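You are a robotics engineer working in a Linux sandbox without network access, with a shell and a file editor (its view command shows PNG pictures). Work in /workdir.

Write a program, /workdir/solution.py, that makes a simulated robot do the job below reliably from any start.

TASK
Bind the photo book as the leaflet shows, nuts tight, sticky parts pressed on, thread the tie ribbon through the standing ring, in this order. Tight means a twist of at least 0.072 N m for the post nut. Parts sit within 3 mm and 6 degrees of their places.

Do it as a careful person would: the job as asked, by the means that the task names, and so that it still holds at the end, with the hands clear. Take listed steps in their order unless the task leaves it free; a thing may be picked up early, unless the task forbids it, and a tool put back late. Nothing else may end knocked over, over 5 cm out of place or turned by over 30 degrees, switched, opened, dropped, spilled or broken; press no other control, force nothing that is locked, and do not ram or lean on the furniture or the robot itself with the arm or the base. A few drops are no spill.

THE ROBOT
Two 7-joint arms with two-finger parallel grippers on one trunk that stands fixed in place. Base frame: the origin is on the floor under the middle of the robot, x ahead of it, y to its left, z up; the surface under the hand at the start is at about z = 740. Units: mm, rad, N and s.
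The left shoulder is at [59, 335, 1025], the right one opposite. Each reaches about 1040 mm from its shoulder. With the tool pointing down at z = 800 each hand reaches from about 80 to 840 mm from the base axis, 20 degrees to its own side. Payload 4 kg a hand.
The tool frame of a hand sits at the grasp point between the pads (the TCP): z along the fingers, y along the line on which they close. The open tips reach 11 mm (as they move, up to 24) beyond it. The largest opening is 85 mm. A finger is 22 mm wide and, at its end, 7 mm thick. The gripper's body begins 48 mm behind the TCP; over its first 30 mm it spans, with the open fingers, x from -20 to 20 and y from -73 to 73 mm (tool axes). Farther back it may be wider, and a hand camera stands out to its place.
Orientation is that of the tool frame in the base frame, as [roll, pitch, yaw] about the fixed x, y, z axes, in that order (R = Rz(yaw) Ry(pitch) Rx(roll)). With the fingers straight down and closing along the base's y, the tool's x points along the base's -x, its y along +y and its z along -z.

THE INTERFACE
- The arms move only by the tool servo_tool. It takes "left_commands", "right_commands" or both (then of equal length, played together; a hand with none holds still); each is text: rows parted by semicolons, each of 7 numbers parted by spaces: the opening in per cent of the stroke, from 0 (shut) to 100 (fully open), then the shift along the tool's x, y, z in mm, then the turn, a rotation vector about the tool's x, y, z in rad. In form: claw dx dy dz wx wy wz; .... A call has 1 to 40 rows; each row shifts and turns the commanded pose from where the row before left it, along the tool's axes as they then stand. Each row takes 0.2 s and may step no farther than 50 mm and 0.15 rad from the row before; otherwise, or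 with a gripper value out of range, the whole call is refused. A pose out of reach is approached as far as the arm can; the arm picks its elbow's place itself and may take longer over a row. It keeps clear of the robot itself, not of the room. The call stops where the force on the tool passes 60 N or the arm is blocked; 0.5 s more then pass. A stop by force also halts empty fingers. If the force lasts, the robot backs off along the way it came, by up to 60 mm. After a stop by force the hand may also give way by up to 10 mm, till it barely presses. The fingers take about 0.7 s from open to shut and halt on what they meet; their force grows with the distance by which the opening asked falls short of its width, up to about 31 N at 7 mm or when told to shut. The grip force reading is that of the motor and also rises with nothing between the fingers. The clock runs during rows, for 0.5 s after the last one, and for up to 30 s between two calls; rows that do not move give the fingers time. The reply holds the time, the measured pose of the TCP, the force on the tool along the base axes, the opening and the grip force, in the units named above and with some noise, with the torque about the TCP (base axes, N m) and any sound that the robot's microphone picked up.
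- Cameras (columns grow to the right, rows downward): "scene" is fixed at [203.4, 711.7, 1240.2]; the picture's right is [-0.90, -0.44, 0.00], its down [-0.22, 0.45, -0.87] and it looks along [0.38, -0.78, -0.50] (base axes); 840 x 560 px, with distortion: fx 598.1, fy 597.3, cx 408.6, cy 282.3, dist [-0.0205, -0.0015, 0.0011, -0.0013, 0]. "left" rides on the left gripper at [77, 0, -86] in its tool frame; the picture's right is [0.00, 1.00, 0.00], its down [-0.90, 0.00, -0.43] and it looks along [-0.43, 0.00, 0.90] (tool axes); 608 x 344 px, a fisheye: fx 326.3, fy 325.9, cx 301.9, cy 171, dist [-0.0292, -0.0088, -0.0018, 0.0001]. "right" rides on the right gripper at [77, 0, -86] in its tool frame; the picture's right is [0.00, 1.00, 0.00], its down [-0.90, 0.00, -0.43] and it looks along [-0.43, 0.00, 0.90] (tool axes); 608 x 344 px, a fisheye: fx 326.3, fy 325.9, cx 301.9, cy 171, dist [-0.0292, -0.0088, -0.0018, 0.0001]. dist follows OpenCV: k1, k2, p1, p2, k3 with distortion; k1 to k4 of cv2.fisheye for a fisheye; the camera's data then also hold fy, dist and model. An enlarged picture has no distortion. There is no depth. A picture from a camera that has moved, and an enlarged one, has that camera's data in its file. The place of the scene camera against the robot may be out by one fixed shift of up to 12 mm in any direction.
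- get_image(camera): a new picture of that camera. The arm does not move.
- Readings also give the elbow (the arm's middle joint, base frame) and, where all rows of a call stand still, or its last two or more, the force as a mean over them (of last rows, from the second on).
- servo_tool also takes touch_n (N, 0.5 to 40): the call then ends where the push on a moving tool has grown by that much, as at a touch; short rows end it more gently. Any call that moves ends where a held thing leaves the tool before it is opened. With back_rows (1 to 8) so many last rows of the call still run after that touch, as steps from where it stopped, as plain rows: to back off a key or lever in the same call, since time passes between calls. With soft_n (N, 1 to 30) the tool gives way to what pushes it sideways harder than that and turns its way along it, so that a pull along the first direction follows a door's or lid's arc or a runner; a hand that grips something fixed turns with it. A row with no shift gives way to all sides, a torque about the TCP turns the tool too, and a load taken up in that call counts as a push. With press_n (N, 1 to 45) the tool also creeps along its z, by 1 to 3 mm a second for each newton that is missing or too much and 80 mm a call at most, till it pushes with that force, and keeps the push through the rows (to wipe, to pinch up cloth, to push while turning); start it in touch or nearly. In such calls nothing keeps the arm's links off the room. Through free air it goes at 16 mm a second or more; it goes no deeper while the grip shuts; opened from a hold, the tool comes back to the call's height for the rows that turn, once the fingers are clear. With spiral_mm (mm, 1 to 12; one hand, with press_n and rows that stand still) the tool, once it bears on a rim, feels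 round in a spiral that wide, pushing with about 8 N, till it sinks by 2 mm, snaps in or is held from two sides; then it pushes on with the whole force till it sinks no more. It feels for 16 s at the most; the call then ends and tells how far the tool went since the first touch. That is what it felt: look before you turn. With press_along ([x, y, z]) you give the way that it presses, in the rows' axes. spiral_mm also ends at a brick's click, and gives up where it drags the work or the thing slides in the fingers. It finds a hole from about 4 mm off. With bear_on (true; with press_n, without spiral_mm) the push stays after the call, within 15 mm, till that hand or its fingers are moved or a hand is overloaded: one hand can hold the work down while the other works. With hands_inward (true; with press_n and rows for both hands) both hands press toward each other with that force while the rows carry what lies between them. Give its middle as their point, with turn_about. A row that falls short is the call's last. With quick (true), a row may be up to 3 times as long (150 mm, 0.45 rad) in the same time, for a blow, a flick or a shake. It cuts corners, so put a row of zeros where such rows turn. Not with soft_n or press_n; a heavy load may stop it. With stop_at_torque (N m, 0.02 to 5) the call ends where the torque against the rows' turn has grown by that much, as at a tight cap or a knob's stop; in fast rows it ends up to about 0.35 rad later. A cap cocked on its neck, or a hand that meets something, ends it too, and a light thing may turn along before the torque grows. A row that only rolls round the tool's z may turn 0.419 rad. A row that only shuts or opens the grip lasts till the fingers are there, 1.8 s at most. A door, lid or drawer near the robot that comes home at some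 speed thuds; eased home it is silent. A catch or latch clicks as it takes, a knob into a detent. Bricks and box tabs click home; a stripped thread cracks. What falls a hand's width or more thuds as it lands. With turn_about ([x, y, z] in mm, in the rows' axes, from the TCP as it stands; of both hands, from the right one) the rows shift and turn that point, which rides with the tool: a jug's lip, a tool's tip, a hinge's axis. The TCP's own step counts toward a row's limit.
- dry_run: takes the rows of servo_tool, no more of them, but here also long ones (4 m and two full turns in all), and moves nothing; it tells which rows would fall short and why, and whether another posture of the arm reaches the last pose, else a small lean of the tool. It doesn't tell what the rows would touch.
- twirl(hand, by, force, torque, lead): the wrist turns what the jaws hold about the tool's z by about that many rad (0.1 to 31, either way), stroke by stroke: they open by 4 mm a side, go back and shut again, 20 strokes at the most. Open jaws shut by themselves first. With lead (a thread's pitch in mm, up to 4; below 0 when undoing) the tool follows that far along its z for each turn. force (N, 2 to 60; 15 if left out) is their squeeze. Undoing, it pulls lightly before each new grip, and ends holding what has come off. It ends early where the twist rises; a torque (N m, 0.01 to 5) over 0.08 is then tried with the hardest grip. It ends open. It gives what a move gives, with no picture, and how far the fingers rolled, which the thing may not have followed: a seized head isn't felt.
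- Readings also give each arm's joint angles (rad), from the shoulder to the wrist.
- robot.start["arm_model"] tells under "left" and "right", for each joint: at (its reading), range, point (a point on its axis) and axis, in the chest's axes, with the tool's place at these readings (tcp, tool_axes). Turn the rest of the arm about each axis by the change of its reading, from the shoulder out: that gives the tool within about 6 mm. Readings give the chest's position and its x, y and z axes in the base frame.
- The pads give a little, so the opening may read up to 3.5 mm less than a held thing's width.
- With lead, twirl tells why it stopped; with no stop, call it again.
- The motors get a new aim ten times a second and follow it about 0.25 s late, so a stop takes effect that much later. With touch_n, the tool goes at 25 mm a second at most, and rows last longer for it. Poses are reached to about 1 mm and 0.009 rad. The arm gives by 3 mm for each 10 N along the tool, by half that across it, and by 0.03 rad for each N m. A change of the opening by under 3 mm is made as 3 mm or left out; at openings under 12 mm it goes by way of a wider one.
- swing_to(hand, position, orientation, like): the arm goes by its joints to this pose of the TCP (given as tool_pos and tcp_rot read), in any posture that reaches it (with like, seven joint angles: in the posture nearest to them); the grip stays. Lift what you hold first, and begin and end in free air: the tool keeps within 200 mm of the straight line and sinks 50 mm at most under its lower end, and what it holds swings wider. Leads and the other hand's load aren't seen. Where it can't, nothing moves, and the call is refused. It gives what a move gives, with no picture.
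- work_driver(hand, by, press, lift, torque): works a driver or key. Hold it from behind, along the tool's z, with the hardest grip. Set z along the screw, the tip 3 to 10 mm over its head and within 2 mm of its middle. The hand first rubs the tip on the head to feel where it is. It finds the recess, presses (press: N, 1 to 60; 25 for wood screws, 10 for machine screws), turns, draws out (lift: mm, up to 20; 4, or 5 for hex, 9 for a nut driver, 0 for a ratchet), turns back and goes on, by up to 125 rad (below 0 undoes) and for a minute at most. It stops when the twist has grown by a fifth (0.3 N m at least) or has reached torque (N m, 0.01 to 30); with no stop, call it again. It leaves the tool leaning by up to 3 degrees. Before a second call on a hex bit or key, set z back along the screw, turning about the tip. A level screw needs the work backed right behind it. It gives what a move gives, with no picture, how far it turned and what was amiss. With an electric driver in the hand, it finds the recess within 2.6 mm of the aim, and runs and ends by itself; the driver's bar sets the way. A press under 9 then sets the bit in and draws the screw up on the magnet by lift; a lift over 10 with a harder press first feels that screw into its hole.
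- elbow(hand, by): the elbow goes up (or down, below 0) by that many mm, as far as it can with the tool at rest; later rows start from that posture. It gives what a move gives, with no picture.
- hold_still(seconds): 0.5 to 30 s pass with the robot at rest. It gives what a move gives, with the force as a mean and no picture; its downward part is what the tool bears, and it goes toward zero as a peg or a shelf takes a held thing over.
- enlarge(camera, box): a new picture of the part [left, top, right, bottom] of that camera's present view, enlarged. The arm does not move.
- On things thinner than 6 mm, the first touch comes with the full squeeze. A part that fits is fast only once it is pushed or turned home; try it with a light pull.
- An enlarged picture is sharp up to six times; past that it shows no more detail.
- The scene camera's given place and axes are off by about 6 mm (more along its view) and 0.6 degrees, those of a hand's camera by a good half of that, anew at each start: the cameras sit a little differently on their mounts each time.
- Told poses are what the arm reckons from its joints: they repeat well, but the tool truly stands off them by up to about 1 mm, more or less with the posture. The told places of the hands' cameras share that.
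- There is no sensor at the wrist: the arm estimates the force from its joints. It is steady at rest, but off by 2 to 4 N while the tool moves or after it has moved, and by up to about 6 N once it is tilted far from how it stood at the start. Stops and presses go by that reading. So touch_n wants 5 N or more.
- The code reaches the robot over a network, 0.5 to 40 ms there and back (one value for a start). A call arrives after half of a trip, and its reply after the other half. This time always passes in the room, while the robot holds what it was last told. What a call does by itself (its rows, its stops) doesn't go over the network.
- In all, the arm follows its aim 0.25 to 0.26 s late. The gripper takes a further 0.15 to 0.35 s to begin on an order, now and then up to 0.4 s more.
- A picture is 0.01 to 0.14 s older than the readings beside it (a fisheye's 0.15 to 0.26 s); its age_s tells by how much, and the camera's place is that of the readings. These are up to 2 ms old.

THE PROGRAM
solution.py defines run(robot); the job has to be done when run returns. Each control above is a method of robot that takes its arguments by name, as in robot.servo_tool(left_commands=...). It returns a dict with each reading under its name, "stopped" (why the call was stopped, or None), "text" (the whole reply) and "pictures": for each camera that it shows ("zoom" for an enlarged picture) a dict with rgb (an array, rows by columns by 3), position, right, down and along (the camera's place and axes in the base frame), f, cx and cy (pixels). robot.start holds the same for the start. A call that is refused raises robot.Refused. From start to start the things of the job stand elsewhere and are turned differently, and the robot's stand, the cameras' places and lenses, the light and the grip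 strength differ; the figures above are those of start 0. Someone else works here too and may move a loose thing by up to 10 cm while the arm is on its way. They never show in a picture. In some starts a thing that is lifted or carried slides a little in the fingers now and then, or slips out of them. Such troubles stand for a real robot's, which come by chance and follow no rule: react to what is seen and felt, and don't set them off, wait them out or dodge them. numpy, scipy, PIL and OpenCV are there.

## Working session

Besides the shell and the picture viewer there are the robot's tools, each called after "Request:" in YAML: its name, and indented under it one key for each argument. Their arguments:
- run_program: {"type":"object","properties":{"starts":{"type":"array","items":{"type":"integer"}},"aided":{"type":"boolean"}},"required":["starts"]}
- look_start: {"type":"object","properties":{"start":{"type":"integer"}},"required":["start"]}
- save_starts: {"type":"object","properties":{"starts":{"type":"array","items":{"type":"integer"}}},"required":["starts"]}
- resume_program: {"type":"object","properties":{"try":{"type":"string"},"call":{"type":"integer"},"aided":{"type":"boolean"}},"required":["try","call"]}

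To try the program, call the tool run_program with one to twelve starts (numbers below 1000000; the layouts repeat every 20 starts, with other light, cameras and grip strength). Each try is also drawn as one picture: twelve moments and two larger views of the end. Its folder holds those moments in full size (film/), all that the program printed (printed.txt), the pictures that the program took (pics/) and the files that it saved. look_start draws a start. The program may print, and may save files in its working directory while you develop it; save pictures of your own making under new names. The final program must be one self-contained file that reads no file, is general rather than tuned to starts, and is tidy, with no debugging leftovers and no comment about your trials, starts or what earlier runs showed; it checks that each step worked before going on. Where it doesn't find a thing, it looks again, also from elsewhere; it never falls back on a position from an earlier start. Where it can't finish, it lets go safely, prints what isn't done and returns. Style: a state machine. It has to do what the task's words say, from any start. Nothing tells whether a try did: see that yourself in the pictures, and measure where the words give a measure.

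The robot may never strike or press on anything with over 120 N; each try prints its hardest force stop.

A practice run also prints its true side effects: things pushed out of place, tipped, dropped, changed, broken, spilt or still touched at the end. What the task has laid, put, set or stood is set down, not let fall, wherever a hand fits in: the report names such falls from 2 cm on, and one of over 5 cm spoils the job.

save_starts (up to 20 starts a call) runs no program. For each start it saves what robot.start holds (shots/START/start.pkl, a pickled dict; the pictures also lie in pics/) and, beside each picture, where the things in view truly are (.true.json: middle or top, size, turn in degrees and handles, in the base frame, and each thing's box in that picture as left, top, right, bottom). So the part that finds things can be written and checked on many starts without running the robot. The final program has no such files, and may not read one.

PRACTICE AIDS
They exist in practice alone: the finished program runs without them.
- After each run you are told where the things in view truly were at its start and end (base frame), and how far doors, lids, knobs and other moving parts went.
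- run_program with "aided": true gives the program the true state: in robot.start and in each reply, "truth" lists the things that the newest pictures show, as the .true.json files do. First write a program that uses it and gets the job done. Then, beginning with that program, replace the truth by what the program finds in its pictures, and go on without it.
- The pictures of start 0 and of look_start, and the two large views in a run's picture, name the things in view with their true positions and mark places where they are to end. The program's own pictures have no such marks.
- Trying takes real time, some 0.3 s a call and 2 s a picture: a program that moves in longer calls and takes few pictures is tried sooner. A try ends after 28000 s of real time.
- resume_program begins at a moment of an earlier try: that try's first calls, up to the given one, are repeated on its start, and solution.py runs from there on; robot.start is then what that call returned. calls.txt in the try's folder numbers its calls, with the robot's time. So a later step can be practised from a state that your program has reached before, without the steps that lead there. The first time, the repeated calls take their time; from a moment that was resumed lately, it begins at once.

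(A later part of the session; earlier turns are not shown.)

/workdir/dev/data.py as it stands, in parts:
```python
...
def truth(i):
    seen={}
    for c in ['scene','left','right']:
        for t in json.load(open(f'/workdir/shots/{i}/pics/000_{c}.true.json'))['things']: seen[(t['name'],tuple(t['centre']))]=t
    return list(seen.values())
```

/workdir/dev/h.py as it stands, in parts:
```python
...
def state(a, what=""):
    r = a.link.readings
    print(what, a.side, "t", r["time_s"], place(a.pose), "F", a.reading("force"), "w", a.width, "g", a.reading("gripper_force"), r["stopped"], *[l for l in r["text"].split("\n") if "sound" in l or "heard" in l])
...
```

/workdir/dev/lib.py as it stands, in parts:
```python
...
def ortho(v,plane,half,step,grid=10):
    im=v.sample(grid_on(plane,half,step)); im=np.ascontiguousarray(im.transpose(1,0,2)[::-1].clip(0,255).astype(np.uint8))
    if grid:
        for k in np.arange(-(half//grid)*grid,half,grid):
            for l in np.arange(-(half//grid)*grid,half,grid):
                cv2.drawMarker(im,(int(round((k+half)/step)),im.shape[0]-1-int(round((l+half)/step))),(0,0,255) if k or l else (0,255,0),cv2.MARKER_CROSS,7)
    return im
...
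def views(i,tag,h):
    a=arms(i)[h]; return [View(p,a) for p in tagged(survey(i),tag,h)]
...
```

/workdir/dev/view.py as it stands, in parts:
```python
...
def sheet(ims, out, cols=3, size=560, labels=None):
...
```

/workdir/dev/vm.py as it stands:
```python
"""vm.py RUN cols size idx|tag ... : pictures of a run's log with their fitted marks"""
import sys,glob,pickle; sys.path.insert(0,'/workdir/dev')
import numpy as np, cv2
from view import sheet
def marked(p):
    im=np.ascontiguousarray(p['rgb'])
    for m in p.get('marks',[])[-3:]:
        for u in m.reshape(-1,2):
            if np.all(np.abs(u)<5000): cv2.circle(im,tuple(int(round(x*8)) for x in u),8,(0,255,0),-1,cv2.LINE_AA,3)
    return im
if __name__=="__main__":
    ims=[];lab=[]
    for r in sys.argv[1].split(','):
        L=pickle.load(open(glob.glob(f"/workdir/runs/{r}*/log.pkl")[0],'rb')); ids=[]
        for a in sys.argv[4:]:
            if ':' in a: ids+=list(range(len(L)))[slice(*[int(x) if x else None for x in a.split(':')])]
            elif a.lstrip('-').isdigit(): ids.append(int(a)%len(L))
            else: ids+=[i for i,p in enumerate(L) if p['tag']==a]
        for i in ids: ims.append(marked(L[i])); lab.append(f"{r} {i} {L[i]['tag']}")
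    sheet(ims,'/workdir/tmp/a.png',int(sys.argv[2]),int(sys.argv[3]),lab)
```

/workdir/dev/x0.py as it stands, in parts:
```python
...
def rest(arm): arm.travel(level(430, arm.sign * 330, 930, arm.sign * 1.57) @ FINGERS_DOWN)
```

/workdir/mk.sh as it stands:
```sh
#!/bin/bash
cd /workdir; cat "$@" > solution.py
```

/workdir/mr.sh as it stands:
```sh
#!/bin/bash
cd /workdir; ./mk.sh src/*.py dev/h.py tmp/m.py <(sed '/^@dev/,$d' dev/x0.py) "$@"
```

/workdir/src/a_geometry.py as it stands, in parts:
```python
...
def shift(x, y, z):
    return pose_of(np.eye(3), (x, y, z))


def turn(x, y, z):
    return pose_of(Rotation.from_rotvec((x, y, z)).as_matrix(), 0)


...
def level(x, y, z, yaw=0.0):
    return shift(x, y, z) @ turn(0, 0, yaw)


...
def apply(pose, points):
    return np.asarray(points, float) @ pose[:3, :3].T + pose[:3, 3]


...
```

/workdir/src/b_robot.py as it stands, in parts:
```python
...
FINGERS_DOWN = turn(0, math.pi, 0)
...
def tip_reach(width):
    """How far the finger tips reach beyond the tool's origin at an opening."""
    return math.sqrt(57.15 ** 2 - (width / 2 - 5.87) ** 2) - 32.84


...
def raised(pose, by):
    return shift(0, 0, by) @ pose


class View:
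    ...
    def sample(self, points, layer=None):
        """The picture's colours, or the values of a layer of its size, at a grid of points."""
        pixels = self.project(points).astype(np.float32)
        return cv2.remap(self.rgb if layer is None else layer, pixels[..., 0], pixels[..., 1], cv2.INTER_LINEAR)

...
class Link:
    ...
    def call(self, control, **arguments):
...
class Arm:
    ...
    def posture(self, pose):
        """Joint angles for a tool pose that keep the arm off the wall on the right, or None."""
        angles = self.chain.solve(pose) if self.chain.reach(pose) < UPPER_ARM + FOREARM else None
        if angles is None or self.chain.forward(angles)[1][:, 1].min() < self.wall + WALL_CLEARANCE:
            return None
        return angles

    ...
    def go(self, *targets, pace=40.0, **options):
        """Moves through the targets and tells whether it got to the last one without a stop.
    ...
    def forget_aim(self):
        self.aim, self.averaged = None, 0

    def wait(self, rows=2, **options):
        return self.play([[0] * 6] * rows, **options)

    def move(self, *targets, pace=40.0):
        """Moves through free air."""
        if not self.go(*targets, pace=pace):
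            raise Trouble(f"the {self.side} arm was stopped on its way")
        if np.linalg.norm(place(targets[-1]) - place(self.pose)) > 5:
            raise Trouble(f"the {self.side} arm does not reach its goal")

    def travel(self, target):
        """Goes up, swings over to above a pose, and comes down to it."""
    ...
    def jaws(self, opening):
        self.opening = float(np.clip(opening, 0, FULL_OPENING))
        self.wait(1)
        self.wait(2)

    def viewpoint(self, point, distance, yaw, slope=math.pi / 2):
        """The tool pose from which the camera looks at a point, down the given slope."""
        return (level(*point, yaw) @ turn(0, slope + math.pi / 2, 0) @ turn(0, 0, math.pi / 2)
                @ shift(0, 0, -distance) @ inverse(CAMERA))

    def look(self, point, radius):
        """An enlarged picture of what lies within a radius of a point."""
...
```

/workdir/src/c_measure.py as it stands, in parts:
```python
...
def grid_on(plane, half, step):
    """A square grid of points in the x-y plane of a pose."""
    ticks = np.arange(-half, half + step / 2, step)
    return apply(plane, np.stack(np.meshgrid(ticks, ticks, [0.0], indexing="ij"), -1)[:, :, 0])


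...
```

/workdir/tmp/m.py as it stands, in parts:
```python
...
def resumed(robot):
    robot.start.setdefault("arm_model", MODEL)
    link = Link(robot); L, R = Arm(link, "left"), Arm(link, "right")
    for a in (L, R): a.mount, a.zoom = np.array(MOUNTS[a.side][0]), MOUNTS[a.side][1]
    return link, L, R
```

View /workdir/start0/pics/000_scene.png

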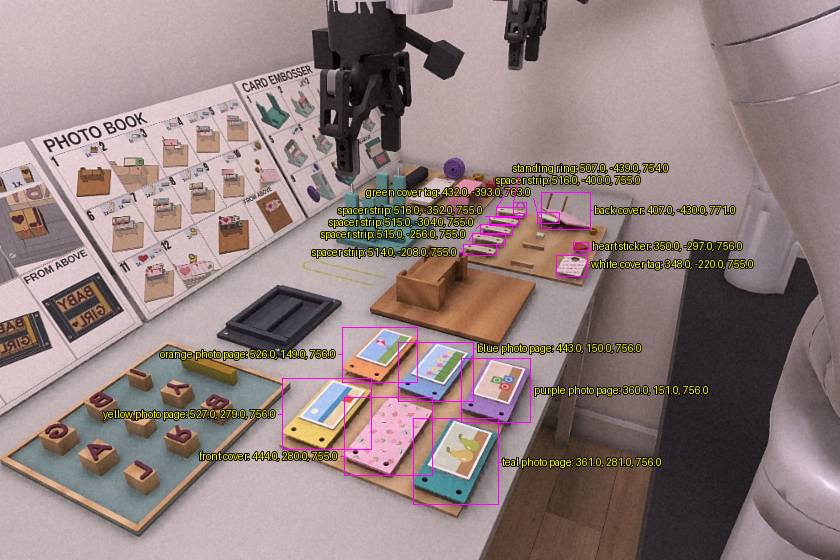

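```bash
cd /workdir; cat dev/data.py dev/view.py dev/vl.py dev/e2.py dev/x1.py; cat tmp/m.py; ls runs; ls shots | head -50; cat runs/028_start5/printed.txt | head -60
```

```text
import glob,pickle,json
def survey(i):
    return pickle.load(open(f"/workdir/runs/{'005' if i<10 else '006'}_start{i}/log.pkl",'rb'))
def tagged(log,tag,cam=None): return [p for p in log if p['tag']==tag and (cam is None or p['cam']==cam)]
def truth(i):
    seen={}
    for c in ['scene','left','right']:
        for t in json.load(open(f'/workdir/shots/{i}/pics/000_{c}.true.json'))['things']: seen[(t['name'],tuple(t['centre']))]=t
    return list(seen.values())
import sys,glob,pickle
import numpy as np, cv2
def sheet(ims, out, cols=3, size=560, labels=None):
    n=len(ims); rows=(n+cols-1)//cols
    hs=max(int(size*im.shape[0]/im.shape[1]) for im in ims)
    W=np.zeros((rows*hs,cols*size,3),np.uint8)
    for i,im in enumerate(ims):
        if im.ndim==2: im=np.dstack([im]*3)
        s=size/im.shape[1]; t=cv2.resize(im,(size,int(im.shape[0]*s)),interpolation=cv2.INTER_AREA if s<1 else cv2.INTER_CUBIC)
        t=np.ascontiguousarray(t)
        if labels: cv2.putText(t,str(labels[i]),(4,16),0,0.55,(0,0,0),3);cv2.putText(t,str(labels[i]),(4,16),0,0.55,(255,255,0),1)
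        W[(i//cols)*hs:(i//cols)*hs+t.shape[0],(i%cols)*size:(i%cols+1)*size]=t
    cv2.imwrite(out,W[:,:,::-1])
if __name__=="__main__":
    run=glob.glob(f"/workdir/runs/{sys.argv[1]}*")[0]
    cols=int(sys.argv[2]); size=int(sys.argv[3])
    ims=[];lab=[]
    for a in sys.argv[4:]:
        if '-' in a: lo,hi=map(int,a.split('-')); ids=range(lo,hi+1)
        else: ids=[int(a)]
        for i in ids:
            for f in sorted(glob.glob(f"{run}/pics/{i:03d}_*.png")):
                ims.append(cv2.imread(f)[:,:,::-1]); lab.append(f.split('/')[-1][:-4])
    sheet(ims,"/workdir/tmp/a.png",cols,size,lab)
import sys,glob,pickle; sys.path.insert(0,'/workdir/dev')
from view import sheet
def load(r): return pickle.load(open(glob.glob(f"/workdir/runs/{r}*/log.pkl")[0],'rb'))
if __name__=="__main__":
    ims=[];lab=[]
    for r in sys.argv[1].split(','):
        for i,p in enumerate(load(r)):
            if p['tag'] in sys.argv[4:] or str(i) in sys.argv[4:]: ims.append(p['rgb']); lab.append(f"{r} {i} {p['tag']}")
    sheet(ims,'/workdir/tmp/a.png',int(sys.argv[2]),int(sys.argv[3]),lab)
def box_for(p, P, half):
    d = np.array(P) - p["position"]; x, y, z = d @ p["right"], d @ p["down"], d @ p["along"]
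    r = math.hypot(x, y) + 1e-9; t = math.atan2(r, z)
    u, v = 304 + 326 * t * x / r, 172 + 326 * t * y / r
    h = 326 * half / np.linalg.norm(d)
    return [max(0, u - h), max(0, v - h), min(608, u + h), min(344, v + h)]
def cam_of(x, h):
    p, R = x.pose(h)
    return dict(position=p + R @ [77, 0, -86], right=R @ [0, 1, 0], down=R @ [-0.9026, 0, -0.4305], along=R @ [-0.4305, 0, 0.9026])
def still(x, h): x.send(h, [[x.grip[h], 0, 0, 0, 0, 0, 0]] * 2)
def look(x, h, P, half, tag):
    return x.pic(h, box_for(cam_of(x, h), P, half), tag)
def run(robot):
    x = X(robot)
    import sys; sys.stdout = open("out.txt", "w")
    T = {t["name"]: t for t in robot.start["truth"]}
    x.pic("scene", None, "scene")
    for h, s in (("right", -1), ("left", 1)):
        r = x.call("swing_to", hand=h, position=[470, s * 260, 1050], orientation=[math.pi, 0, math.pi], like=[-0.5, 0.5, -1.1, 1.45, 0.45, 1.45, 2.55])
    for h in ("left", "right"):
        x.pic(h, None, "wide"); x.pic(h, [54, 0, 554, 300], "widez")
    L = np.array(T["blue photo page"]["centre"]) + [0, 65, 0]
    Rb = np.array(T["heart sticker"]["centre"]) + [83, 0, 0]
    J = (L + Rb) / 2 + [83, 0, 0]
    for h, s, C in (("left", 1, L), ("right", -1, Rb)):
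        if h == "left":
            x.move(h, [J[0] + 60, J[1] + 60, 1060], down(0, math.radians(-35)))
            still(x, h); look(x, h, [C[0] + 450, J[1], 860], 230, "leaflet")
            look(x, h, [J[0] + 150, J[1], 740], 130, "ribbon")
            for dy in (-110, 110):
                for dz in (-70, 70): look(x, h, [C[0] + 450, J[1] + dy, 860 + dz], 110, "leaf4")
        for yaw, el, d in ((0, 65, 330), (45, 80, 260), (90, 65, 260), (90, 90, 330), (135, 70, 260), (180, 80, 260)):
            x.aim(h, C, d, s * math.radians(yaw), math.radians(el)); still(x, h)
            look(x, h, C, 150, "cal")
            if h == "right" and el == 90:
                for dx in (-60, 60):
                    for dy in (-80, 80): look(x, h, C + [dx, dy - 10, 0], 90, "quad")
        x.move(h, J + [0, s * 20, 160], down(s * math.pi / 2, math.radians(25))); still(x, h)
        look(x, h, J + [0, 0, 30], 100, "jig")
        x.move(h, [400, s * 330, 1000], down(s * math.pi / 2))
    x.save(); sys.stdout.flush()
@dev
def run(robot):
    link = Link(robot); L, R = Arm(link, "left"), Arm(link, "right")
    T = {t["name"]: t for t in robot.start["truth"]}
    tp = lambda n: level(*T[n]["centre"][:2], RACK, math.radians(T[n]["yaw"]))
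    for a in (R, L): link.call("swing_to", hand=a.side, position=[470, a.sign * 260, 1050], orientation=[math.pi, 0, math.pi], like=[-0.5, 0.5, -1.1, 1.45, 0.45, 1.45, 2.55])
    CL = np.array(T["blue photo page"]["centre"]) + [0, 65, 0]; CR = np.array(T["heart sticker"]["centre"]) + [83, 0, 0]
    survey(L, CL); L.travel(level(400, 330, 1000, 1.57) @ FINGERS_DOWN); survey(R, CR)
    jig = level(*((CL + CR)[:2] / 2 + [83, 0]), JIG_HEIGHT, -math.pi / 2)
    v = over(R, apply(jig, (0, -40, JIG_FLOOR)), 150, -math.pi / 2, 300)
    jig, s = fit_edges([v], JIG_EDGES, jig, leeway(30,30,0,0,0,10), (30, 15, 6, 3, 1.5)); print("jig", show(jig), s)
    v = over(R, place(tp("green cover tag")), 50, -math.pi / 2)
    p, s = fit_edges([v], GLUE_TAG_EDGES, tp("green cover tag")); print("tag", show(p), s)
    hold = take(R, p, (-20, 0, 0), 40, False, squeeze=4)
    hold = inhand(R, hold, GLUE_TAG_EDGES, (0, 0, 0), 50)
    goal = jig @ shift(45, 0, -1.35) @ inverse(hold)
    R.travel(raised(goal, 25), 860); R.wait(); inhand(R, hold, GLUE_TAG_EDGES, (0, 0, 0), 50)
    [R.go(raised(goal, h), pace=5) for h in (12, 8, 5, 3.5)]; state(R, "release"); R.jaws(46); R.go(raised(R.pose, 40), pace=10)
    v = over(R, apply(jig, (20, 0, 0)), 70, -math.pi / 2)
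    p, s = fit_edges([v], GLUE_TAG_EDGES, jig @ shift(45, 0, -1.5)); print("tag in jig", show(inverse(jig) @ p), s)
    v = over(R, place(tp("back cover")), 70, -math.pi / 2)
    p, s = fit_edges([v], COVER_EDGES, tp("back cover")); print("cover", show(p), s)
    hold = take(R, p, (-44, 0, 15), 43, True, below=0)
    hold = inhand(R, hold, COVER_EDGES, (0, 0, 0), 70, free=leeway(2,1,1,0.3,1,3))
    goal = jig @ inverse(hold)
    R.travel(raised(goal, 25), 870); R.wait(); inhand(R, hold, COVER_EDGES, (0, 0, 0), 70)
    [R.go(raised(goal, h), pace=5) for h in (16, 13, 10)]; R.go(raised(goal, -5), pace=2, touch_n=5); state(R, "down"); inhand(R, hold, COVER_EDGES, (0, 0, 0), 70)
    R.jaws(55); R.go(raised(R.pose, 50), pace=10)
    v = over(R, apply(jig, (10, 0, 0)), 75, -math.pi / 2)
    p, s = fit_edges([v], COVER_EDGES, jig); print("cover in jig", show(inverse(jig) @ p), s)

    press(R, apply(jig, (30, 0, 3)), -math.pi / 2, 25); R.opening = 85
    books = {}
    for a in (R, L):
        v = over(a, apply(jig, (-30, 0, 0)), 75, a.sign * math.pi / 2)
        p, s = fit_edges([v], COVER_EDGES, jig, leeway(3, 3, 2, 1, 1, 2)); print("cover in jig", a.side, show(p), s); books[a] = posts(v, p, 3)
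        rest(a)
    spacers = [t for t in robot.start["truth"] if t["name"] == "spacer strip"]
    for k, n in enumerate(["blue photo page", "yellow photo page", "purple photo page", "orange photo page", "teal photo page", "front cover"]):
        print("=====", n)
        books[L] = stack(L, tp(n), PAGE_EDGES, -40, True, books[L], 0, 3 + 5 * k); rest(L)
        if k < 5:
            t = spacers[k]
            books[R] = stack(R, level(*t["centre"][:2], RACK, math.radians(t["yaw"])), SPACER_EDGES, 0, False, books[R], -44, 5.5 + 5 * k); rest(R)
    over(L, apply(jig, (0, 0, 30)), 75, math.pi / 2)
    P = apply(jig, (-35, -29, 20)); L.travel(L.viewpoint(P, 230, 0, math.radians(8)), 900); L.wait(); L.look(P, 30); L.look(P + [0, -50, 0], 40); rest(L)
    print(repr(jig.round(5).tolist()), [b.round(5).tolist() for b in books.values()])
MOUNTS = {'left': ([[0.999963, 0.008521, -0.000722, 1.518647], [-0.008521, 0.999963, -0.0008, -0.032932], [0.000715, 0.000806, 0.999999, -5.339251], [0.0, 0.0, 0.0, 1.0]], 0.996103568106594), 'right': ([[0.999979, 0.00635, -0.001192, -3.509003], [-0.006347, 0.999978, 0.002079, -2.886031], [0.001205, -0.002071, 0.999997, 6.331102], [0.0, 0.0, 0.0, 1.0]], 0.9993814850345935)}
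MODEL = {'left': {'at': [0.09477, 0.32655, -0.5229, 1.47393, 0.16319, 1.38352, 2.51589], 'range': [[-3.05433, 3.05433], [-2.19911, 2.19911], [-3.05433, 3.05433], [0.03491, 2.53073], [-3.05433, 3.05433], [-2.04204, 2.04204], [-3.05433, 3.05433]], 'point': [[60.0, 330.0, -128.4], [60.5, 335.4, 0.0], [128.3, 335.3, 199.3], [192.0, 323.7, 399.5], [354.6, 198.6, 362.0], [438.9, 137.6, 342.4], [438.9, 137.3, 175.0]], 'axis': [[0.0, 0.0, -1.0], [0.0946, 0.9955, 0.0], [0.3194, -0.0304, 0.9471], [0.5528, 0.8178, -0.1602], [0.797, -0.575, -0.185], [0.585, 0.811, -0.0005], [0.0007, -0.0012, -1.0]], 'slides': [False, False, False, False, False, False, False], 'tcp': [439.0, 137.1, 32.9], 'tool_axes': [[-1.0, -0.0008, -0.0007], [-0.0008, 1.0, -0.0012], [0.0007, -0.0012, -1.0]]}, 'right': {'at': [0.6531, 0.50405, 1.15139, 1.49487, -0.46094, 1.43937, -2.62969], 'range': [[-3.05433, 3.05433], [-2.19911, 2.19911], [-3.05433, 3.05433], [0.03491, 2.53073], [-3.05433, 3.05433], [-2.04204, 2.04204], [-3.05433, 3.05433]], 'point': [[60.0, -330.0, -128.4], [63.3, -334.3, 0.0], [147.8, -277.6, 184.2], [231.0, -210.7, 365.6], [413.8, -306.6, 335.8], [505.5, -357.8, 322.0], [505.8, -357.8, 154.6]], 'axis': [[0.0, 0.0, 1.0], [-0.6077, 0.7942, 0.0], [-0.3836, -0.2935, -0.8756], [0.3876, 0.8094, -0.4411], [-0.8649, 0.4849, 0.1297], [0.489, 0.8723, 0.0], [-0.0013, 0.0007, 1.0]], 'slides': [False, False, False, False, False, False, False], 'tcp': [505.9, -357.9, 12.5], 'tool_axes': [[-1.0, -0.0009, -0.0013], [-0.0009, 1.0, -0.0007], [0.0013, -0.0007, -1.0]]}}
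def resumed(robot):
    robot.start.setdefault("arm_model", MODEL)
    link = Link(robot); L, R = Arm(link, "left"), Arm(link, "right")
    for a in (L, R): a.mount, a.zoom = np.array(MOUNTS[a.side][0]), MOUNTS[a.side][1]
    return link, L, R
002_start3
003_start3
004_start0
004_start1
005_start0
005_start1
005_start2
005_start3
005_start4
005_start5
005_start6
005_start7
005_start8
005_start9
006_start10
006_start11
006_start12
006_start13
006_start14
006_start15
006_start16
006_start17
006_start18
006_start19
007_start1
008_start1
009_start1
010_start1
011_start5
012_start5
013_start5
014_start5
015_start5
016_start5
017_start5
018_start5
019_start5
020_start5
021_start5
022_start5
023_start5
024_start5
025_start5
026_start5
027_start5
028_start5
0
1
10
11
12
13
14
15
16
17
18
19
2
3
4
5
6
7
8
9
```

```bash
cd /workdir; cat > tmp/o1.py <<'E'
exec(open('/workdir/dev/lib.py').read())
ims=[];lab=[]
for i in range(20):
    v=views(i,'cal','right')[3]
    T={t['name']:t for t in truth(i)}
    C=np.array(T['heart sticker']['centre'])+[83,0,0]
    ims.append(ortho(v,level(C[0],C[1]-20,755),190,0.75,0)); lab.append(i)
sheet(ims[:9],'/workdir/tmp/a.png',3,520,lab[:9]); sheet(ims[9:],'/workdir/tmp/b.png',4,480,lab[9:])
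E
python tmp/o1.py
```

```text
(no output)
```

View /workdir/tmp/a.png

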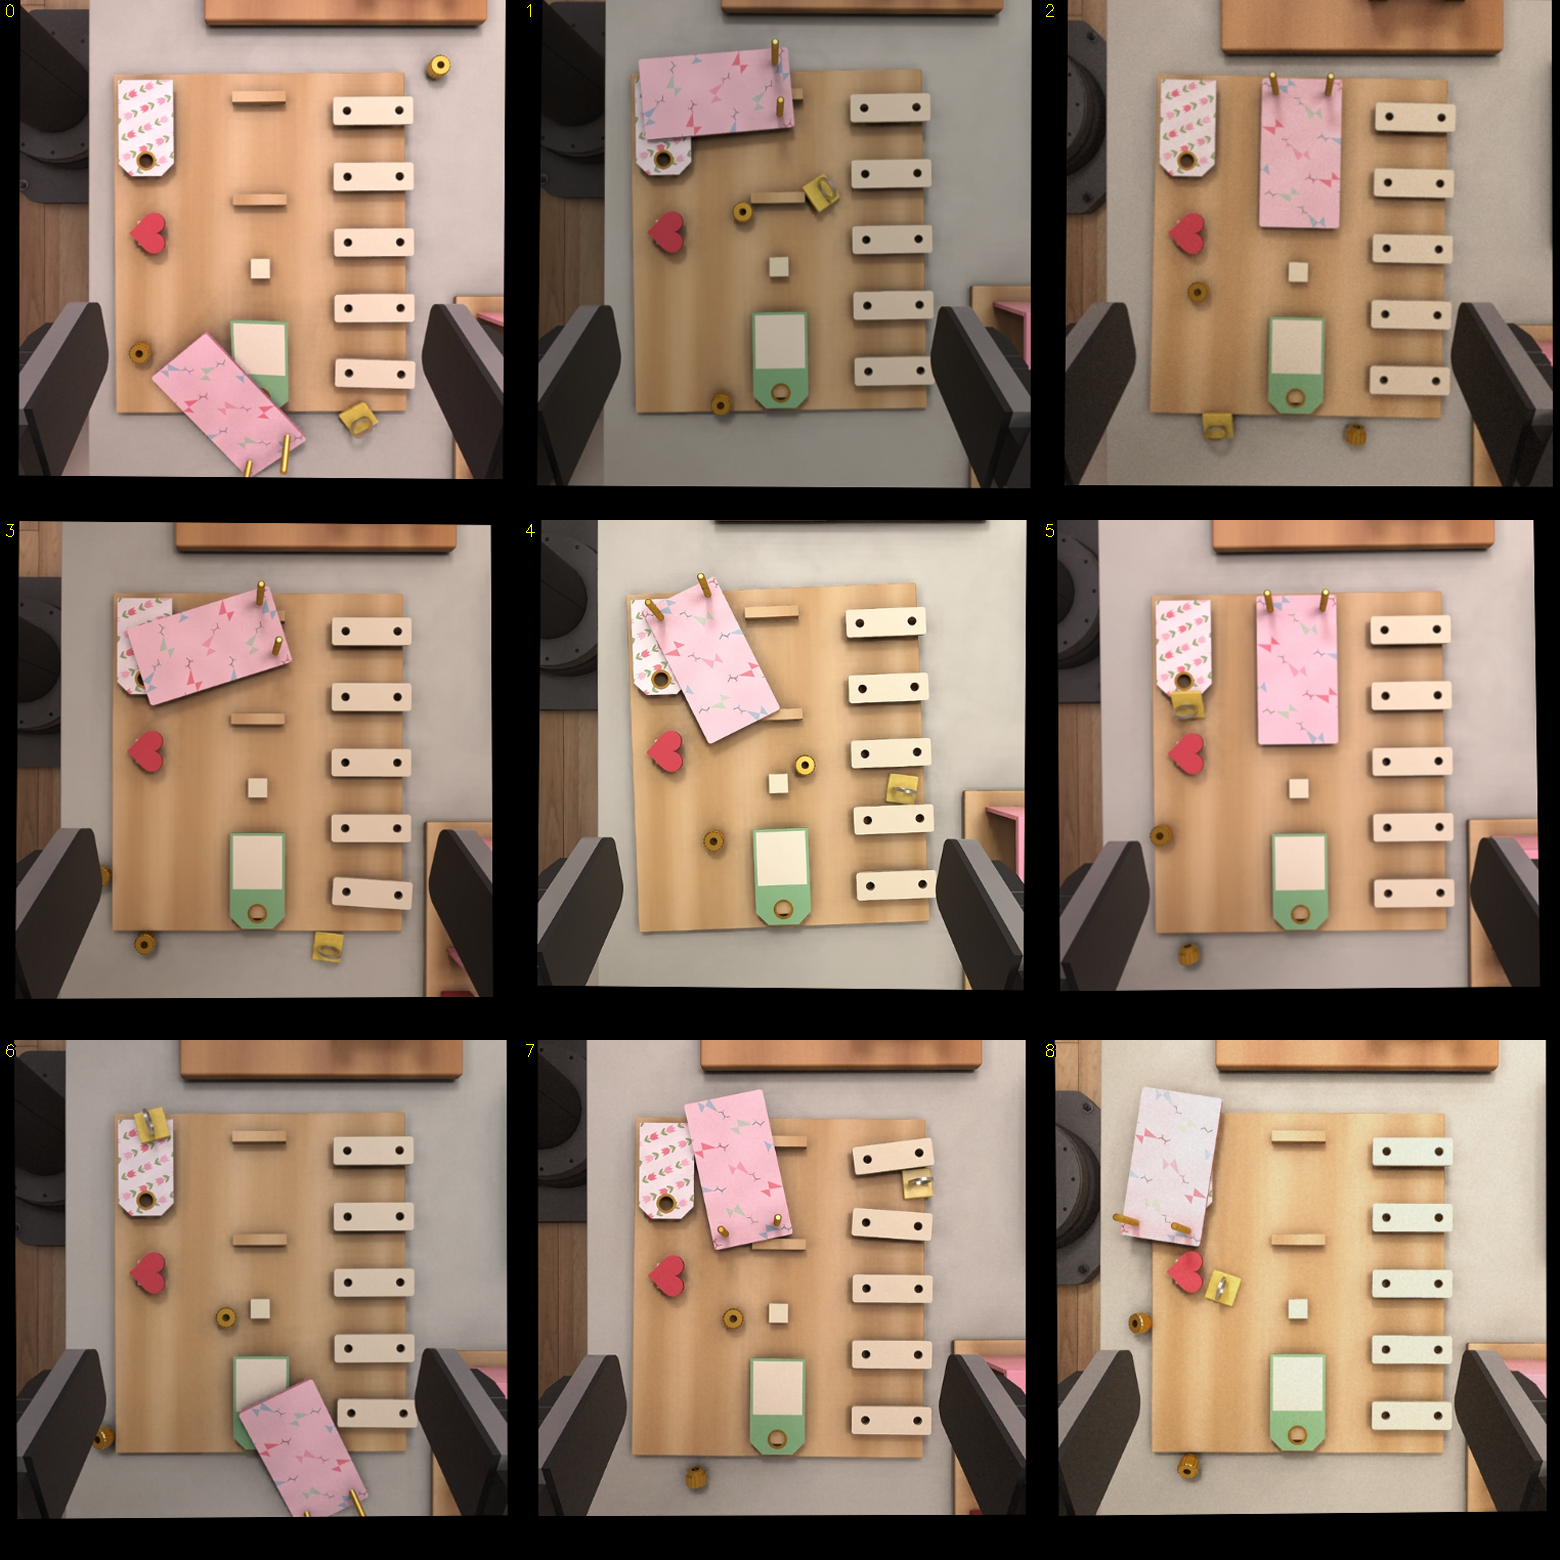

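View /workdir/tmp/b.png

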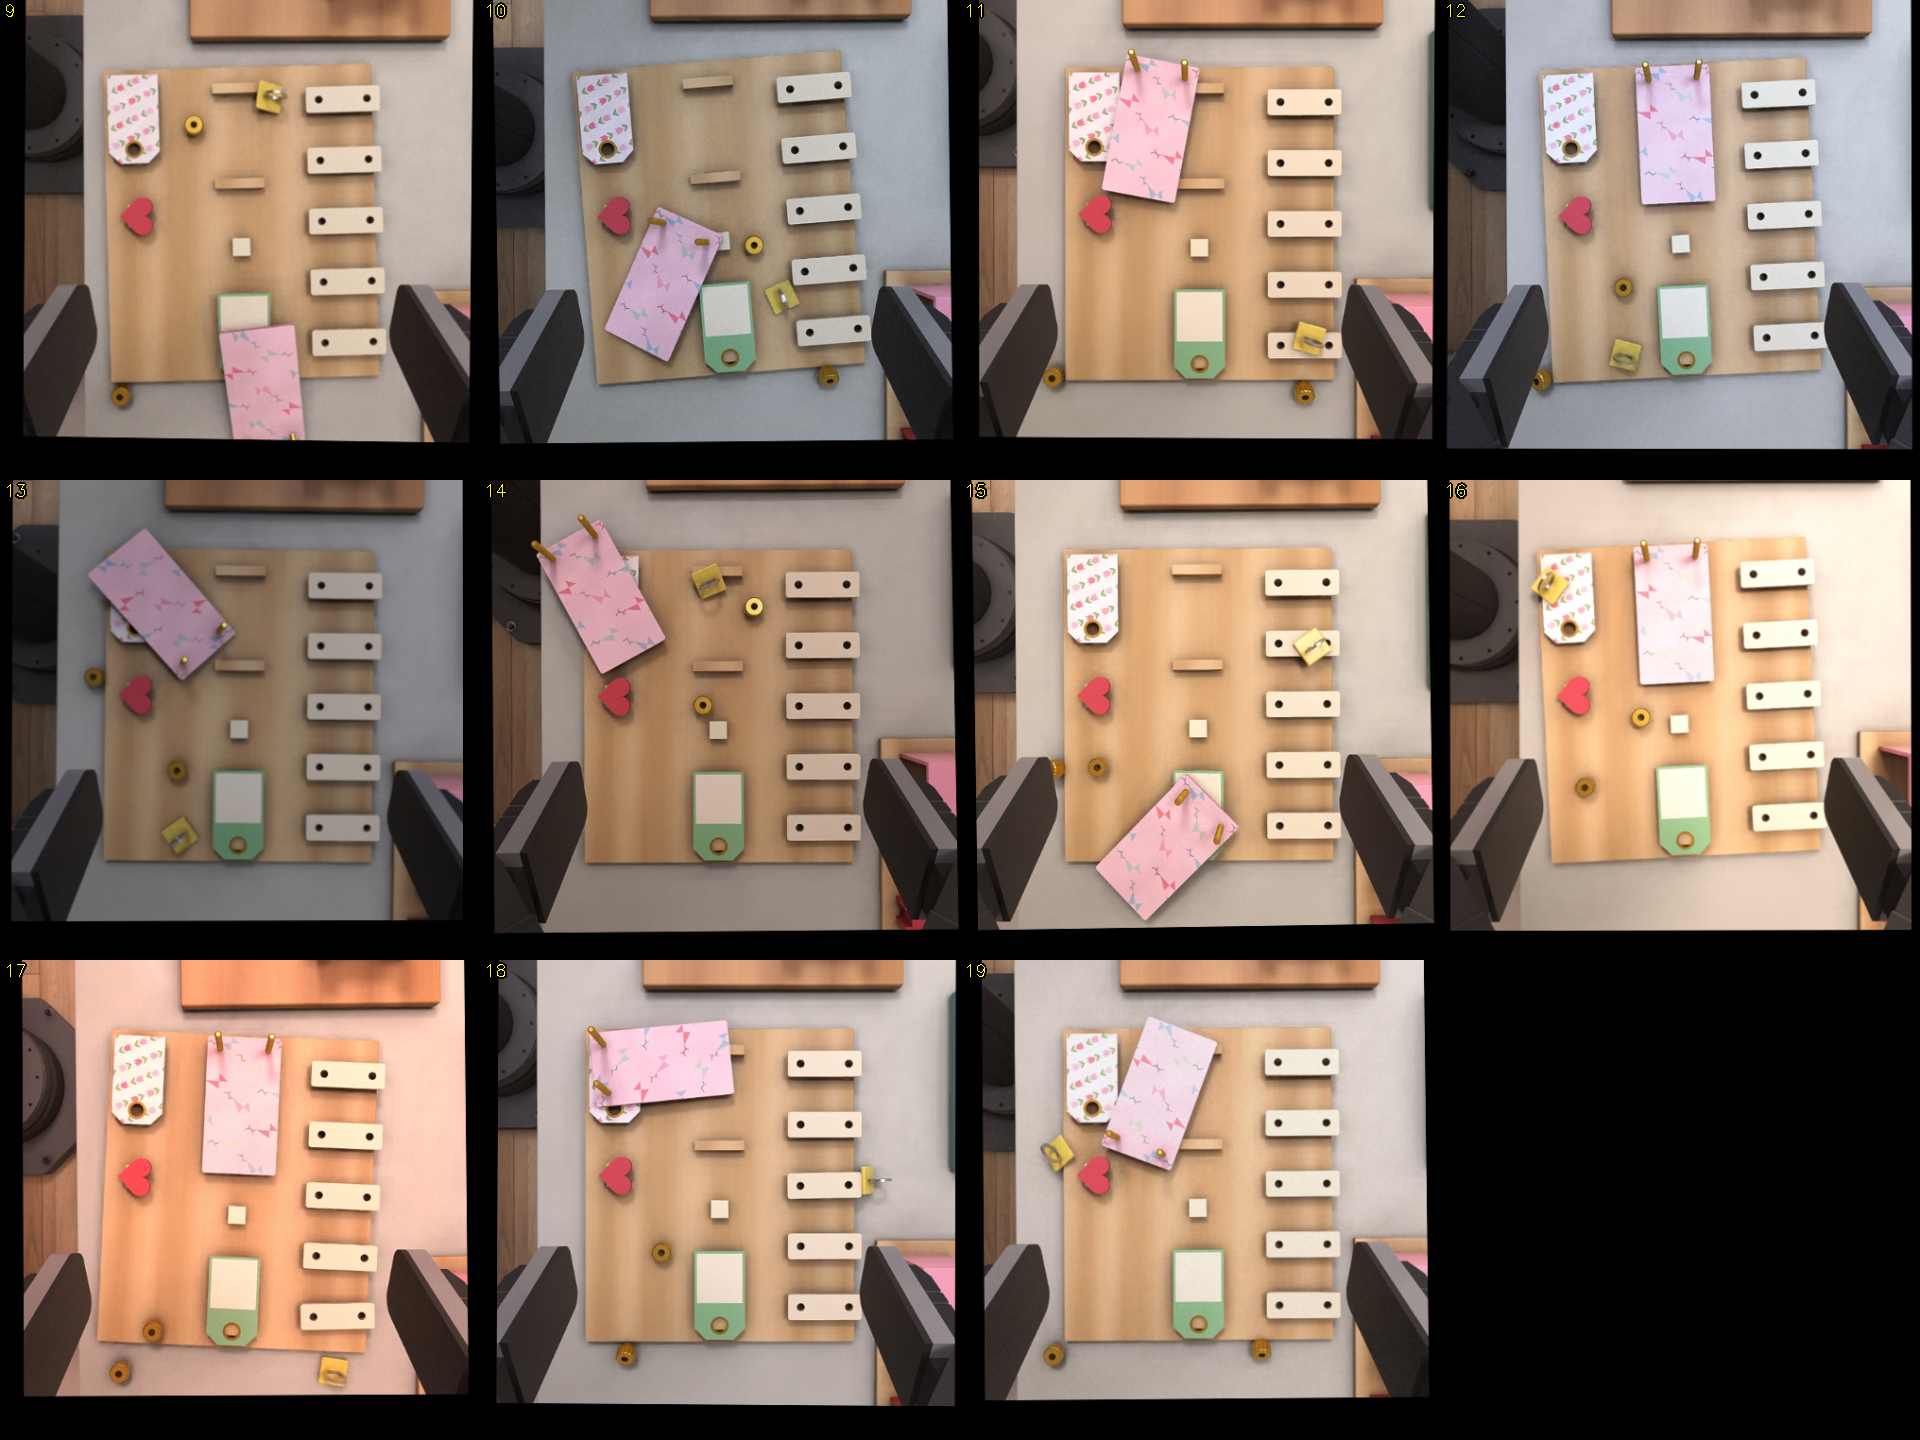

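```bash
cd /workdir; cat > dev/x3.py <<'E'
def ribbon_ends(v, P):
    pts = grid_on(level(P[0], P[1], 740.5), 70, 0.4); c = v.sample(pts)
    m = ((c[..., 1] - c[..., 2]) / (c.sum(2) + 30) > 0.08) & (c[..., 1] > 0.85 * c[..., 0])
    n, lab = cv2.connectedComponents(m.astype(np.uint8)); out = []
    for k in range(1, n):
        q = pts[lab == k]
        if len(q) > 500:
            x0 = np.sort(q[:, 0])[5]; out.append((x0, [q[(q[:, 0] > x0 + a) & (q[:, 0] < x0 + a + 4), 1].mean() for a in (0, 15, 30)]))
    return out
def corner(p, lean): return level(*p, math.pi) @ FINGERS_DOWN @ turn(0, math.radians(lean), 0) @ shift(11, 0, -tip_reach(2))
def front(p, lean=52): return level(*p, 0) @ FINGERS_DOWN @ turn(0, -math.radians(lean), 0) @ shift(0, 0, -tip_reach(2))
@dev
def run(robot):
    link, L, R = resumed(robot); R.opening = 85; R.wall = -694
    L.move(raised(L.pose, 40) @ shift(40, 0, 0)); rest(L)
    P = np.array([765, -95, 740.]); H = np.array([636.2, -128.9, 832.5])
    R.travel(R.viewpoint(P, 200, math.pi, math.radians(88))); R.wait(); v = R.look(P, 70)
    ends = ribbon_ends(v, P); print(ends)
    x0, ys = min(ends, key=lambda e: e[1][0])
    p = np.array([x0 + 21, ys[1], 740.])
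    g = corner(p, 20)
    R.opening = 14; R.travel(raised(g, 20)); R.go(raised(g, 3), pace=5); R.go(raised(g, -5), pace=1, touch_n=5); state(R, "touch"); print(apply(R.pose, (-11, 0, 24)))
    R.wait(4, press_n=8); R.opening = 0; R.wait(8, press_n=8); R.forget_aim(); state(R, "shut"); print(apply(R.pose, (-11, 0, 24)))
    R.go(raised(g, 30), pace=5); state(R, "up"); R.wait()
    R.go(raised(g, 100), pace=10); R.go(corner(H + (50, 0, 0), 8), pace=10); state(R, "up")
    Q = H + (38, 0, 0); L.opening = 85
    for yaw, sl in ((-85, 12), (-40, 30), (20, 35)):
        L.travel(L.viewpoint(Q, 200, math.radians(yaw), math.radians(sl))); L.wait(); L.look(Q, 35)
    L.opening = 22; w = front(H + (-40, 0, 2)); print(L.posture(w)); L.travel(w); L.wait(); L.look(H, 25)
    for x in (30, 20, 12, 4):
        R.go(corner(H + (x, 0, 0), 8), pace=4); R.wait(); L.look(H, 25); state(R, "A")
    L.go(front(H + (-8.5, 0, 2)), pace=4); L.wait(); L.look(H, 25); state(L, "B"); R.look(H, 40)
    L.jaws(0); L.look(H, 25); state(L, "B"); R.jaws(20); R.look(H, 40)
    R.go(corner(H + (15, 0, 15), 8), corner(H + (15, 0, 80), 8), pace=8); R.wait(); R.look(H, 40)
    R.opening = 85; Q = H + (-30, 0, -10)
    R.travel(R.viewpoint(Q, 200, math.radians(-225), math.radians(45))); R.wait(); R.look(Q, 80)
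    for x in (-20, -60, -110):
        L.go(front(H + (x, 0, 2)), pace=5); L.wait(); state(L, "pull"); R.look(Q, 100)
    L.go(front(H + (-130, 0, 0), 20), front(H + (-130, 0, -72), 0), pace=6); state(L, "down"); R.look(Q, 140)
    L.jaws(25); L.go(raised(L.pose, 120)); link.call("hold_still", seconds=5); R.look(Q, 140); rest(L); rest(R)
E
./mr.sh dev/x3.py
```

```text
(no output)
```

Request:
resume_program:
  try: "025_start5"
  call: 603

```text
start 5: the program ran to its end; ended at 1112 s after 28 calls; force stops 0; side effects: book ribbon is still touched; picture: runs/029_start5/film.png
truly, at the start (base frame, mm): green cover tag middle [552.0, -437.0, 755.0], turned -90.0 degrees; back cover middle [552.0, -282.0, 773.0], turned -90.0 degrees; blue photo page middle [540.0, 82.0, 756.0], turned -92.0 degrees; spacer strip middle [635.0, -254.0, 755.0], turned -90.0 degrees; yellow photo page middle [622.0, 213.0, 756.0], turned -89.0 degrees; spacer strip middle [635.0, -302.0, 755.0], turned -90.0 degrees; purple photo page middle [457.0, 82.0, 756.0], turned -88.0 degrees; spacer strip middle [635.0, -350.0, 755.0], turned -90.0 degrees; orange photo page middle [623.0, 83.0, 756.0], turned -91.0 degrees; spacer strip middle [635.0, -398.0, 755.0], turned -90.0 degrees; teal photo page middle [456.0, 212.0, 756.0], turned -89.0 degrees; spacer strip middle [635.0, -446.0, 755.0], turned -90.0 degrees; front cover middle [539.0, 212.0, 755.0], turned -90.0 degrees; white cover tag middle [469.0, -265.0, 755.0], turned -90.0 degrees; heart sticker middle [470.0, -342.0, 756.0], turned -90.0 degrees; standing ring middle [471.0, -311.0, 760.0], turned 2.0 degrees
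truly, at the end (base frame, mm): green cover tag middle [635.0, -140.0, 789.0], turned -90.0 degrees; back cover middle [635.0, -95.0, 809.0], turned -90.0 degrees; blue photo page middle [538.0, 82.0, 756.0], turned -89.0 degrees; spacer strip middle [635.0, -51.0, 794.0], turned -90.0 degrees; yellow photo page middle [635.0, -94.0, 798.0], turned -90.0 degrees; spacer strip middle [635.0, -50.0, 799.0], turned -89.0 degrees; purple photo page middle [635.0, -94.0, 803.0], turned -89.0 degrees; spacer strip middle [636.0, -50.0, 804.0], turned -88.0 degrees; orange photo page middle [635.0, -95.0, 808.0], turned -89.0 degrees; spacer strip middle [635.0, -51.0, 809.0], turned -88.0 degrees; teal photo page middle [636.0, -95.0, 813.0], turned -89.0 degrees; spacer strip middle [635.0, -51.0, 814.0], turned -88.0 degrees; front cover middle [636.0, -94.0, 817.0], turned -88.0 degrees; white cover tag middle [639.0, -139.0, 820.0], turned -89.0 degrees; heart sticker middle [637.0, -79.0, 821.0], turned -88.0 degrees; standing ring middle [636.0, -129.0, 831.0], turned -90.0 degrees
```

```bash
cd /workdir; cat runs/029*/out.txt; python dev/vm.py 029 5 380 0:
```

```text
[(np.float64(730.6000000000005), [np.float64(-110.79999999999923), np.float64(-110.61834862385246), np.float64(-110.44150943396149)]), (np.float64(740.2000000000006), [np.float64(-78.59999999999879), np.float64(-78.39999999999877), np.float64(-78.34432989690599)])]
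   STOP servo_tool stopped in row 9 (right hand): the force on the tool changed by as much as was asked; the commanded pose now lies on the row's line, as far along as t [754.2, -110.8, 766.4] [0.1, 0.2, 0.3] [0.363, 1.056, 0.019, 1.101, 0.164, 0.663, -0.466]
touch right t 1080.1 [ 754.2 -110.8  766.4] F [0.1, 0.2, 0.3] w 13.9 g 0.1 stopped in row 9 (right hand): the force on the tool changed by as much as was asked; the commanded pose now lies on the row's line, as far along as the tool got
[ 752.04 -110.79  740.09]
shut right t 1084.2 [ 757.4 -112.1  766.1] F [-1.9, -0.6, 7.3] w 0.0 g 34.5 None
[ 755.38 -112.05  739.78]
up right t 1086.3 [ 752.6 -108.9  790.7] F [0.3, -0.1, 0.0] w 0.0 g 33.9 None
up right t 1091.7 [ 694.6 -129.   858. ] F [0.1, 0.7, 1.1] w 0.0 g 34.8 None
Traceback (most recent call last):
  File "solution.py", line 213, in call
    reply = getattr(self.robot, control)(**arguments)
Refused: it found no way there; nothing moved

The above exception was the direct cause of the following exception:

Traceback (most recent call last):
  File "solution.py", line 662, in run
    try: f(robot)
         ~^^^^^^^
  File "solution.py", line 766, in run
    L.travel(L.viewpoint(Q, 200, math.radians(yaw), math.radians(sl))); L.wait(); L.look(Q, 35)
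    ~~~~~~~~^^^^^^^^^^^^^^^^^^^^^^^^^^^^^^^^^^^^^^^^^^^^^^^^^^^^^^^^^^
  File "solution.py", line 324, in travel
    self.link.call("swing_to", hand=self.side, position=list(place(above)), like=list(angles),
    ~~~~~~~~~~~~~~^^^^^^^^^^^^^^^^^^^^^^^^^^^^^^^^^^^^^^^^^^^^^^^^^^^^^^^^^^^^^^^^^^^^^^^^^^^^
  File "solution.py", line 670, in call
    r = _call(self, control, **k)
  File "solution.py", line 215, in call
    raise Trouble(f"{control} was refused: {refusal}") from refusal
<run_path>.Trouble: swing_to was refused: it found no way there; nothing moved
```

View /workdir/tmp/a.png

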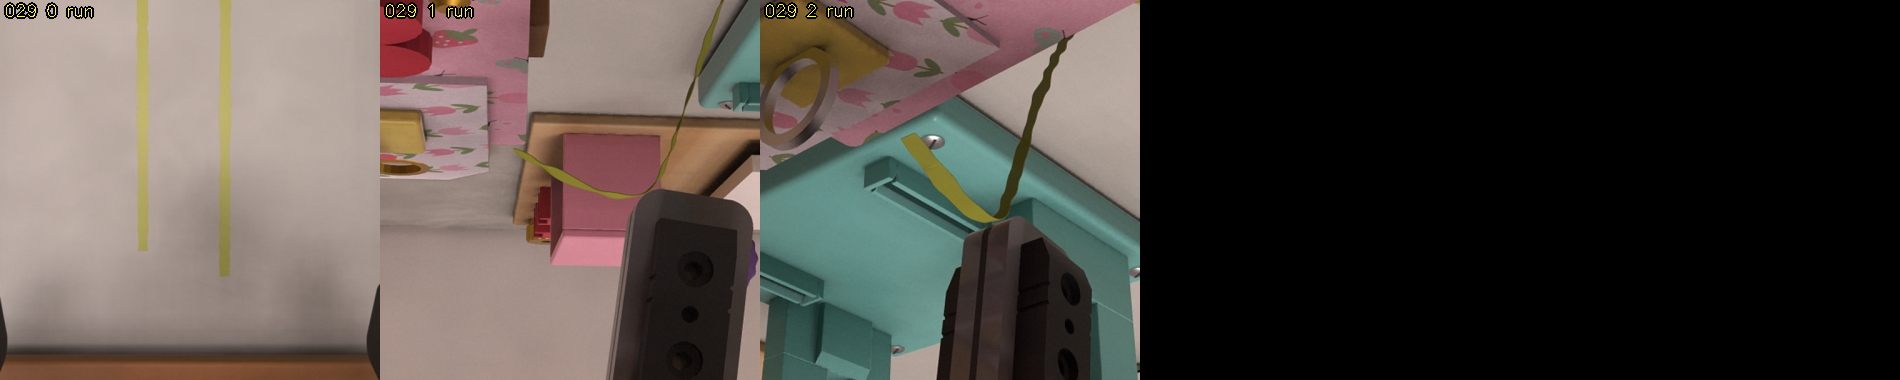

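```bash
cd /workdir; python - <<'E'
s=open('dev/x3.py').read()
s=s.replace("((-85, 12), (-40, 30), (20, 35))","((-85, 12), (-40, 30))").replace("L.travel(w)","L.move(raised(w, 40) @ shift(0, 0, -40), w)")
s=s.replace("R.go(corner(H + (x, 0, 0), 8), pace=4)","R.go(corner(H + (x, 0, 5), 3), pace=4)")
open('dev/x3.py','w').write(s)
E
./mr.sh dev/x3.py
```

```text
(no output)
```

Request:
resume_program:
  try: "025_start5"
  call: 603

```text
start 5: the program ran to its end; ended at 1113 s after 27 calls; force stops 0; side effects: book ribbon is still touched; picture: runs/030_start5/film.png
truly, at the start (base frame, mm): green cover tag middle [552.0, -437.0, 755.0], turned -90.0 degrees; back cover middle [552.0, -282.0, 773.0], turned -90.0 degrees; blue photo page middle [540.0, 82.0, 756.0], turned -92.0 degrees; spacer strip middle [635.0, -254.0, 755.0], turned -90.0 degrees; yellow photo page middle [622.0, 213.0, 756.0], turned -89.0 degrees; spacer strip middle [635.0, -302.0, 755.0], turned -90.0 degrees; purple photo page middle [457.0, 82.0, 756.0], turned -88.0 degrees; spacer strip middle [635.0, -350.0, 755.0], turned -90.0 degrees; orange photo page middle [623.0, 83.0, 756.0], turned -91.0 degrees; spacer strip middle [635.0, -398.0, 755.0], turned -90.0 degrees; teal photo page middle [456.0, 212.0, 756.0], turned -89.0 degrees; spacer strip middle [635.0, -446.0, 755.0], turned -90.0 degrees; front cover middle [539.0, 212.0, 755.0], turned -90.0 degrees; white cover tag middle [469.0, -265.0, 755.0], turned -90.0 degrees; heart sticker middle [470.0, -342.0, 756.0], turned -90.0 degrees; standing ring middle [471.0, -311.0, 760.0], turned 2.0 degrees
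truly, at the end (base frame, mm): green cover tag middle [635.0, -140.0, 789.0], turned -90.0 degrees; back cover middle [635.0, -95.0, 809.0], turned -90.0 degrees; blue photo page middle [538.0, 82.0, 756.0], turned -89.0 degrees; yellow photo page middle [635.0, -94.0, 798.0], turned -90.0 degrees; spacer strip middle [635.0, -50.0, 799.0], turned -89.0 degrees; purple photo page middle [635.0, -94.0, 803.0], turned -89.0 degrees; spacer strip middle [636.0, -50.0, 804.0], turned -88.0 degrees; orange photo page middle [635.0, -95.0, 808.0], turned -89.0 degrees; spacer strip middle [635.0, -51.0, 809.0], turned -88.0 degrees; teal photo page middle [636.0, -95.0, 813.0], turned -89.0 degrees; spacer strip middle [635.0, -51.0, 814.0], turned -88.0 degrees; front cover middle [636.0, -94.0, 817.0], turned -88.0 degrees; white cover tag middle [639.0, -139.0, 820.0], turned -89.0 degrees; heart sticker middle [637.0, -79.0, 821.0], turned -88.0 degrees; standing ring middle [636.0, -129.0, 831.0], turned -90.0 degrees; post nut middle [616.0, -51.0, 824.0], turned 103.0 degrees
```

```bash
cd /workdir; cat runs/030*/out.txt; python dev/vm.py 030 5 380 1:
```

```text
[(np.float64(730.6000000000005), [np.float64(-110.79999999999923), np.float64(-110.63703703703628), np.float64(-110.50476190476111)]), (np.float64(740.2000000000006), [np.float64(-78.6481927710831), np.float64(-78.54392523364362), np.float64(-78.38181818181697)])]
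   STOP servo_tool stopped in row 7 (right hand): the force on the tool changed by as much as was asked; the commanded pose now lies on the row's line, as far along as t [753.7, -110.8, 766.5] [-0.3, 1.4, 1.3] [0.361, 1.056, 0.019, 1.103, 0.164, 0.663, -0.473]
touch right t 1079.7 [ 753.7 -110.8  766.5] F [-0.3, 1.4, 1.3] w 13.9 g 0.2 stopped in row 7 (right hand): the force on the tool changed by as much as was asked; the commanded pose now lies on the row's line, as far along as the tool got
[ 751.52 -110.7   740.19]
shut right t 1083.7 [ 757.1 -112.4  766. ] F [-3.0, -1.9, 8.0] w 0.0 g 34.4 None
[ 755.05 -112.4   739.68]
up right t 1085.9 [ 752.7 -109.1  790.5] F [0.4, 0.4, 0.0] w 0.0 g 34.5 None
up right t 1091.2 [ 693.4 -128.7  857.1] F [1.6, 0.2, 0.6] w 0.0 g 34.5 None
[ 1.03  0.91 -0.    1.53  1.45  0.75  0.94]
Traceback (most recent call last):
  File "solution.py", line 662, in run
    try: f(robot)
         ~^^^^^^^
  File "solution.py", line 767, in run
    L.opening = 22; w = front(H + (-40, 0, 2)); print(L.posture(w)); L.move(raised(w, 40) @ shift(0, 0, -40), w); L.wait(); L.look(H, 25)
                                                                     ~~~~~~^^^^^^^^^^^^^^^^^^^^^^^^^^^^^^^^^^^^^
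  File "solution.py", line 312, in move
    raise Trouble(f"the {self.side} arm does not reach its goal")
<run_path>.Trouble: the left arm does not reach its goal
```

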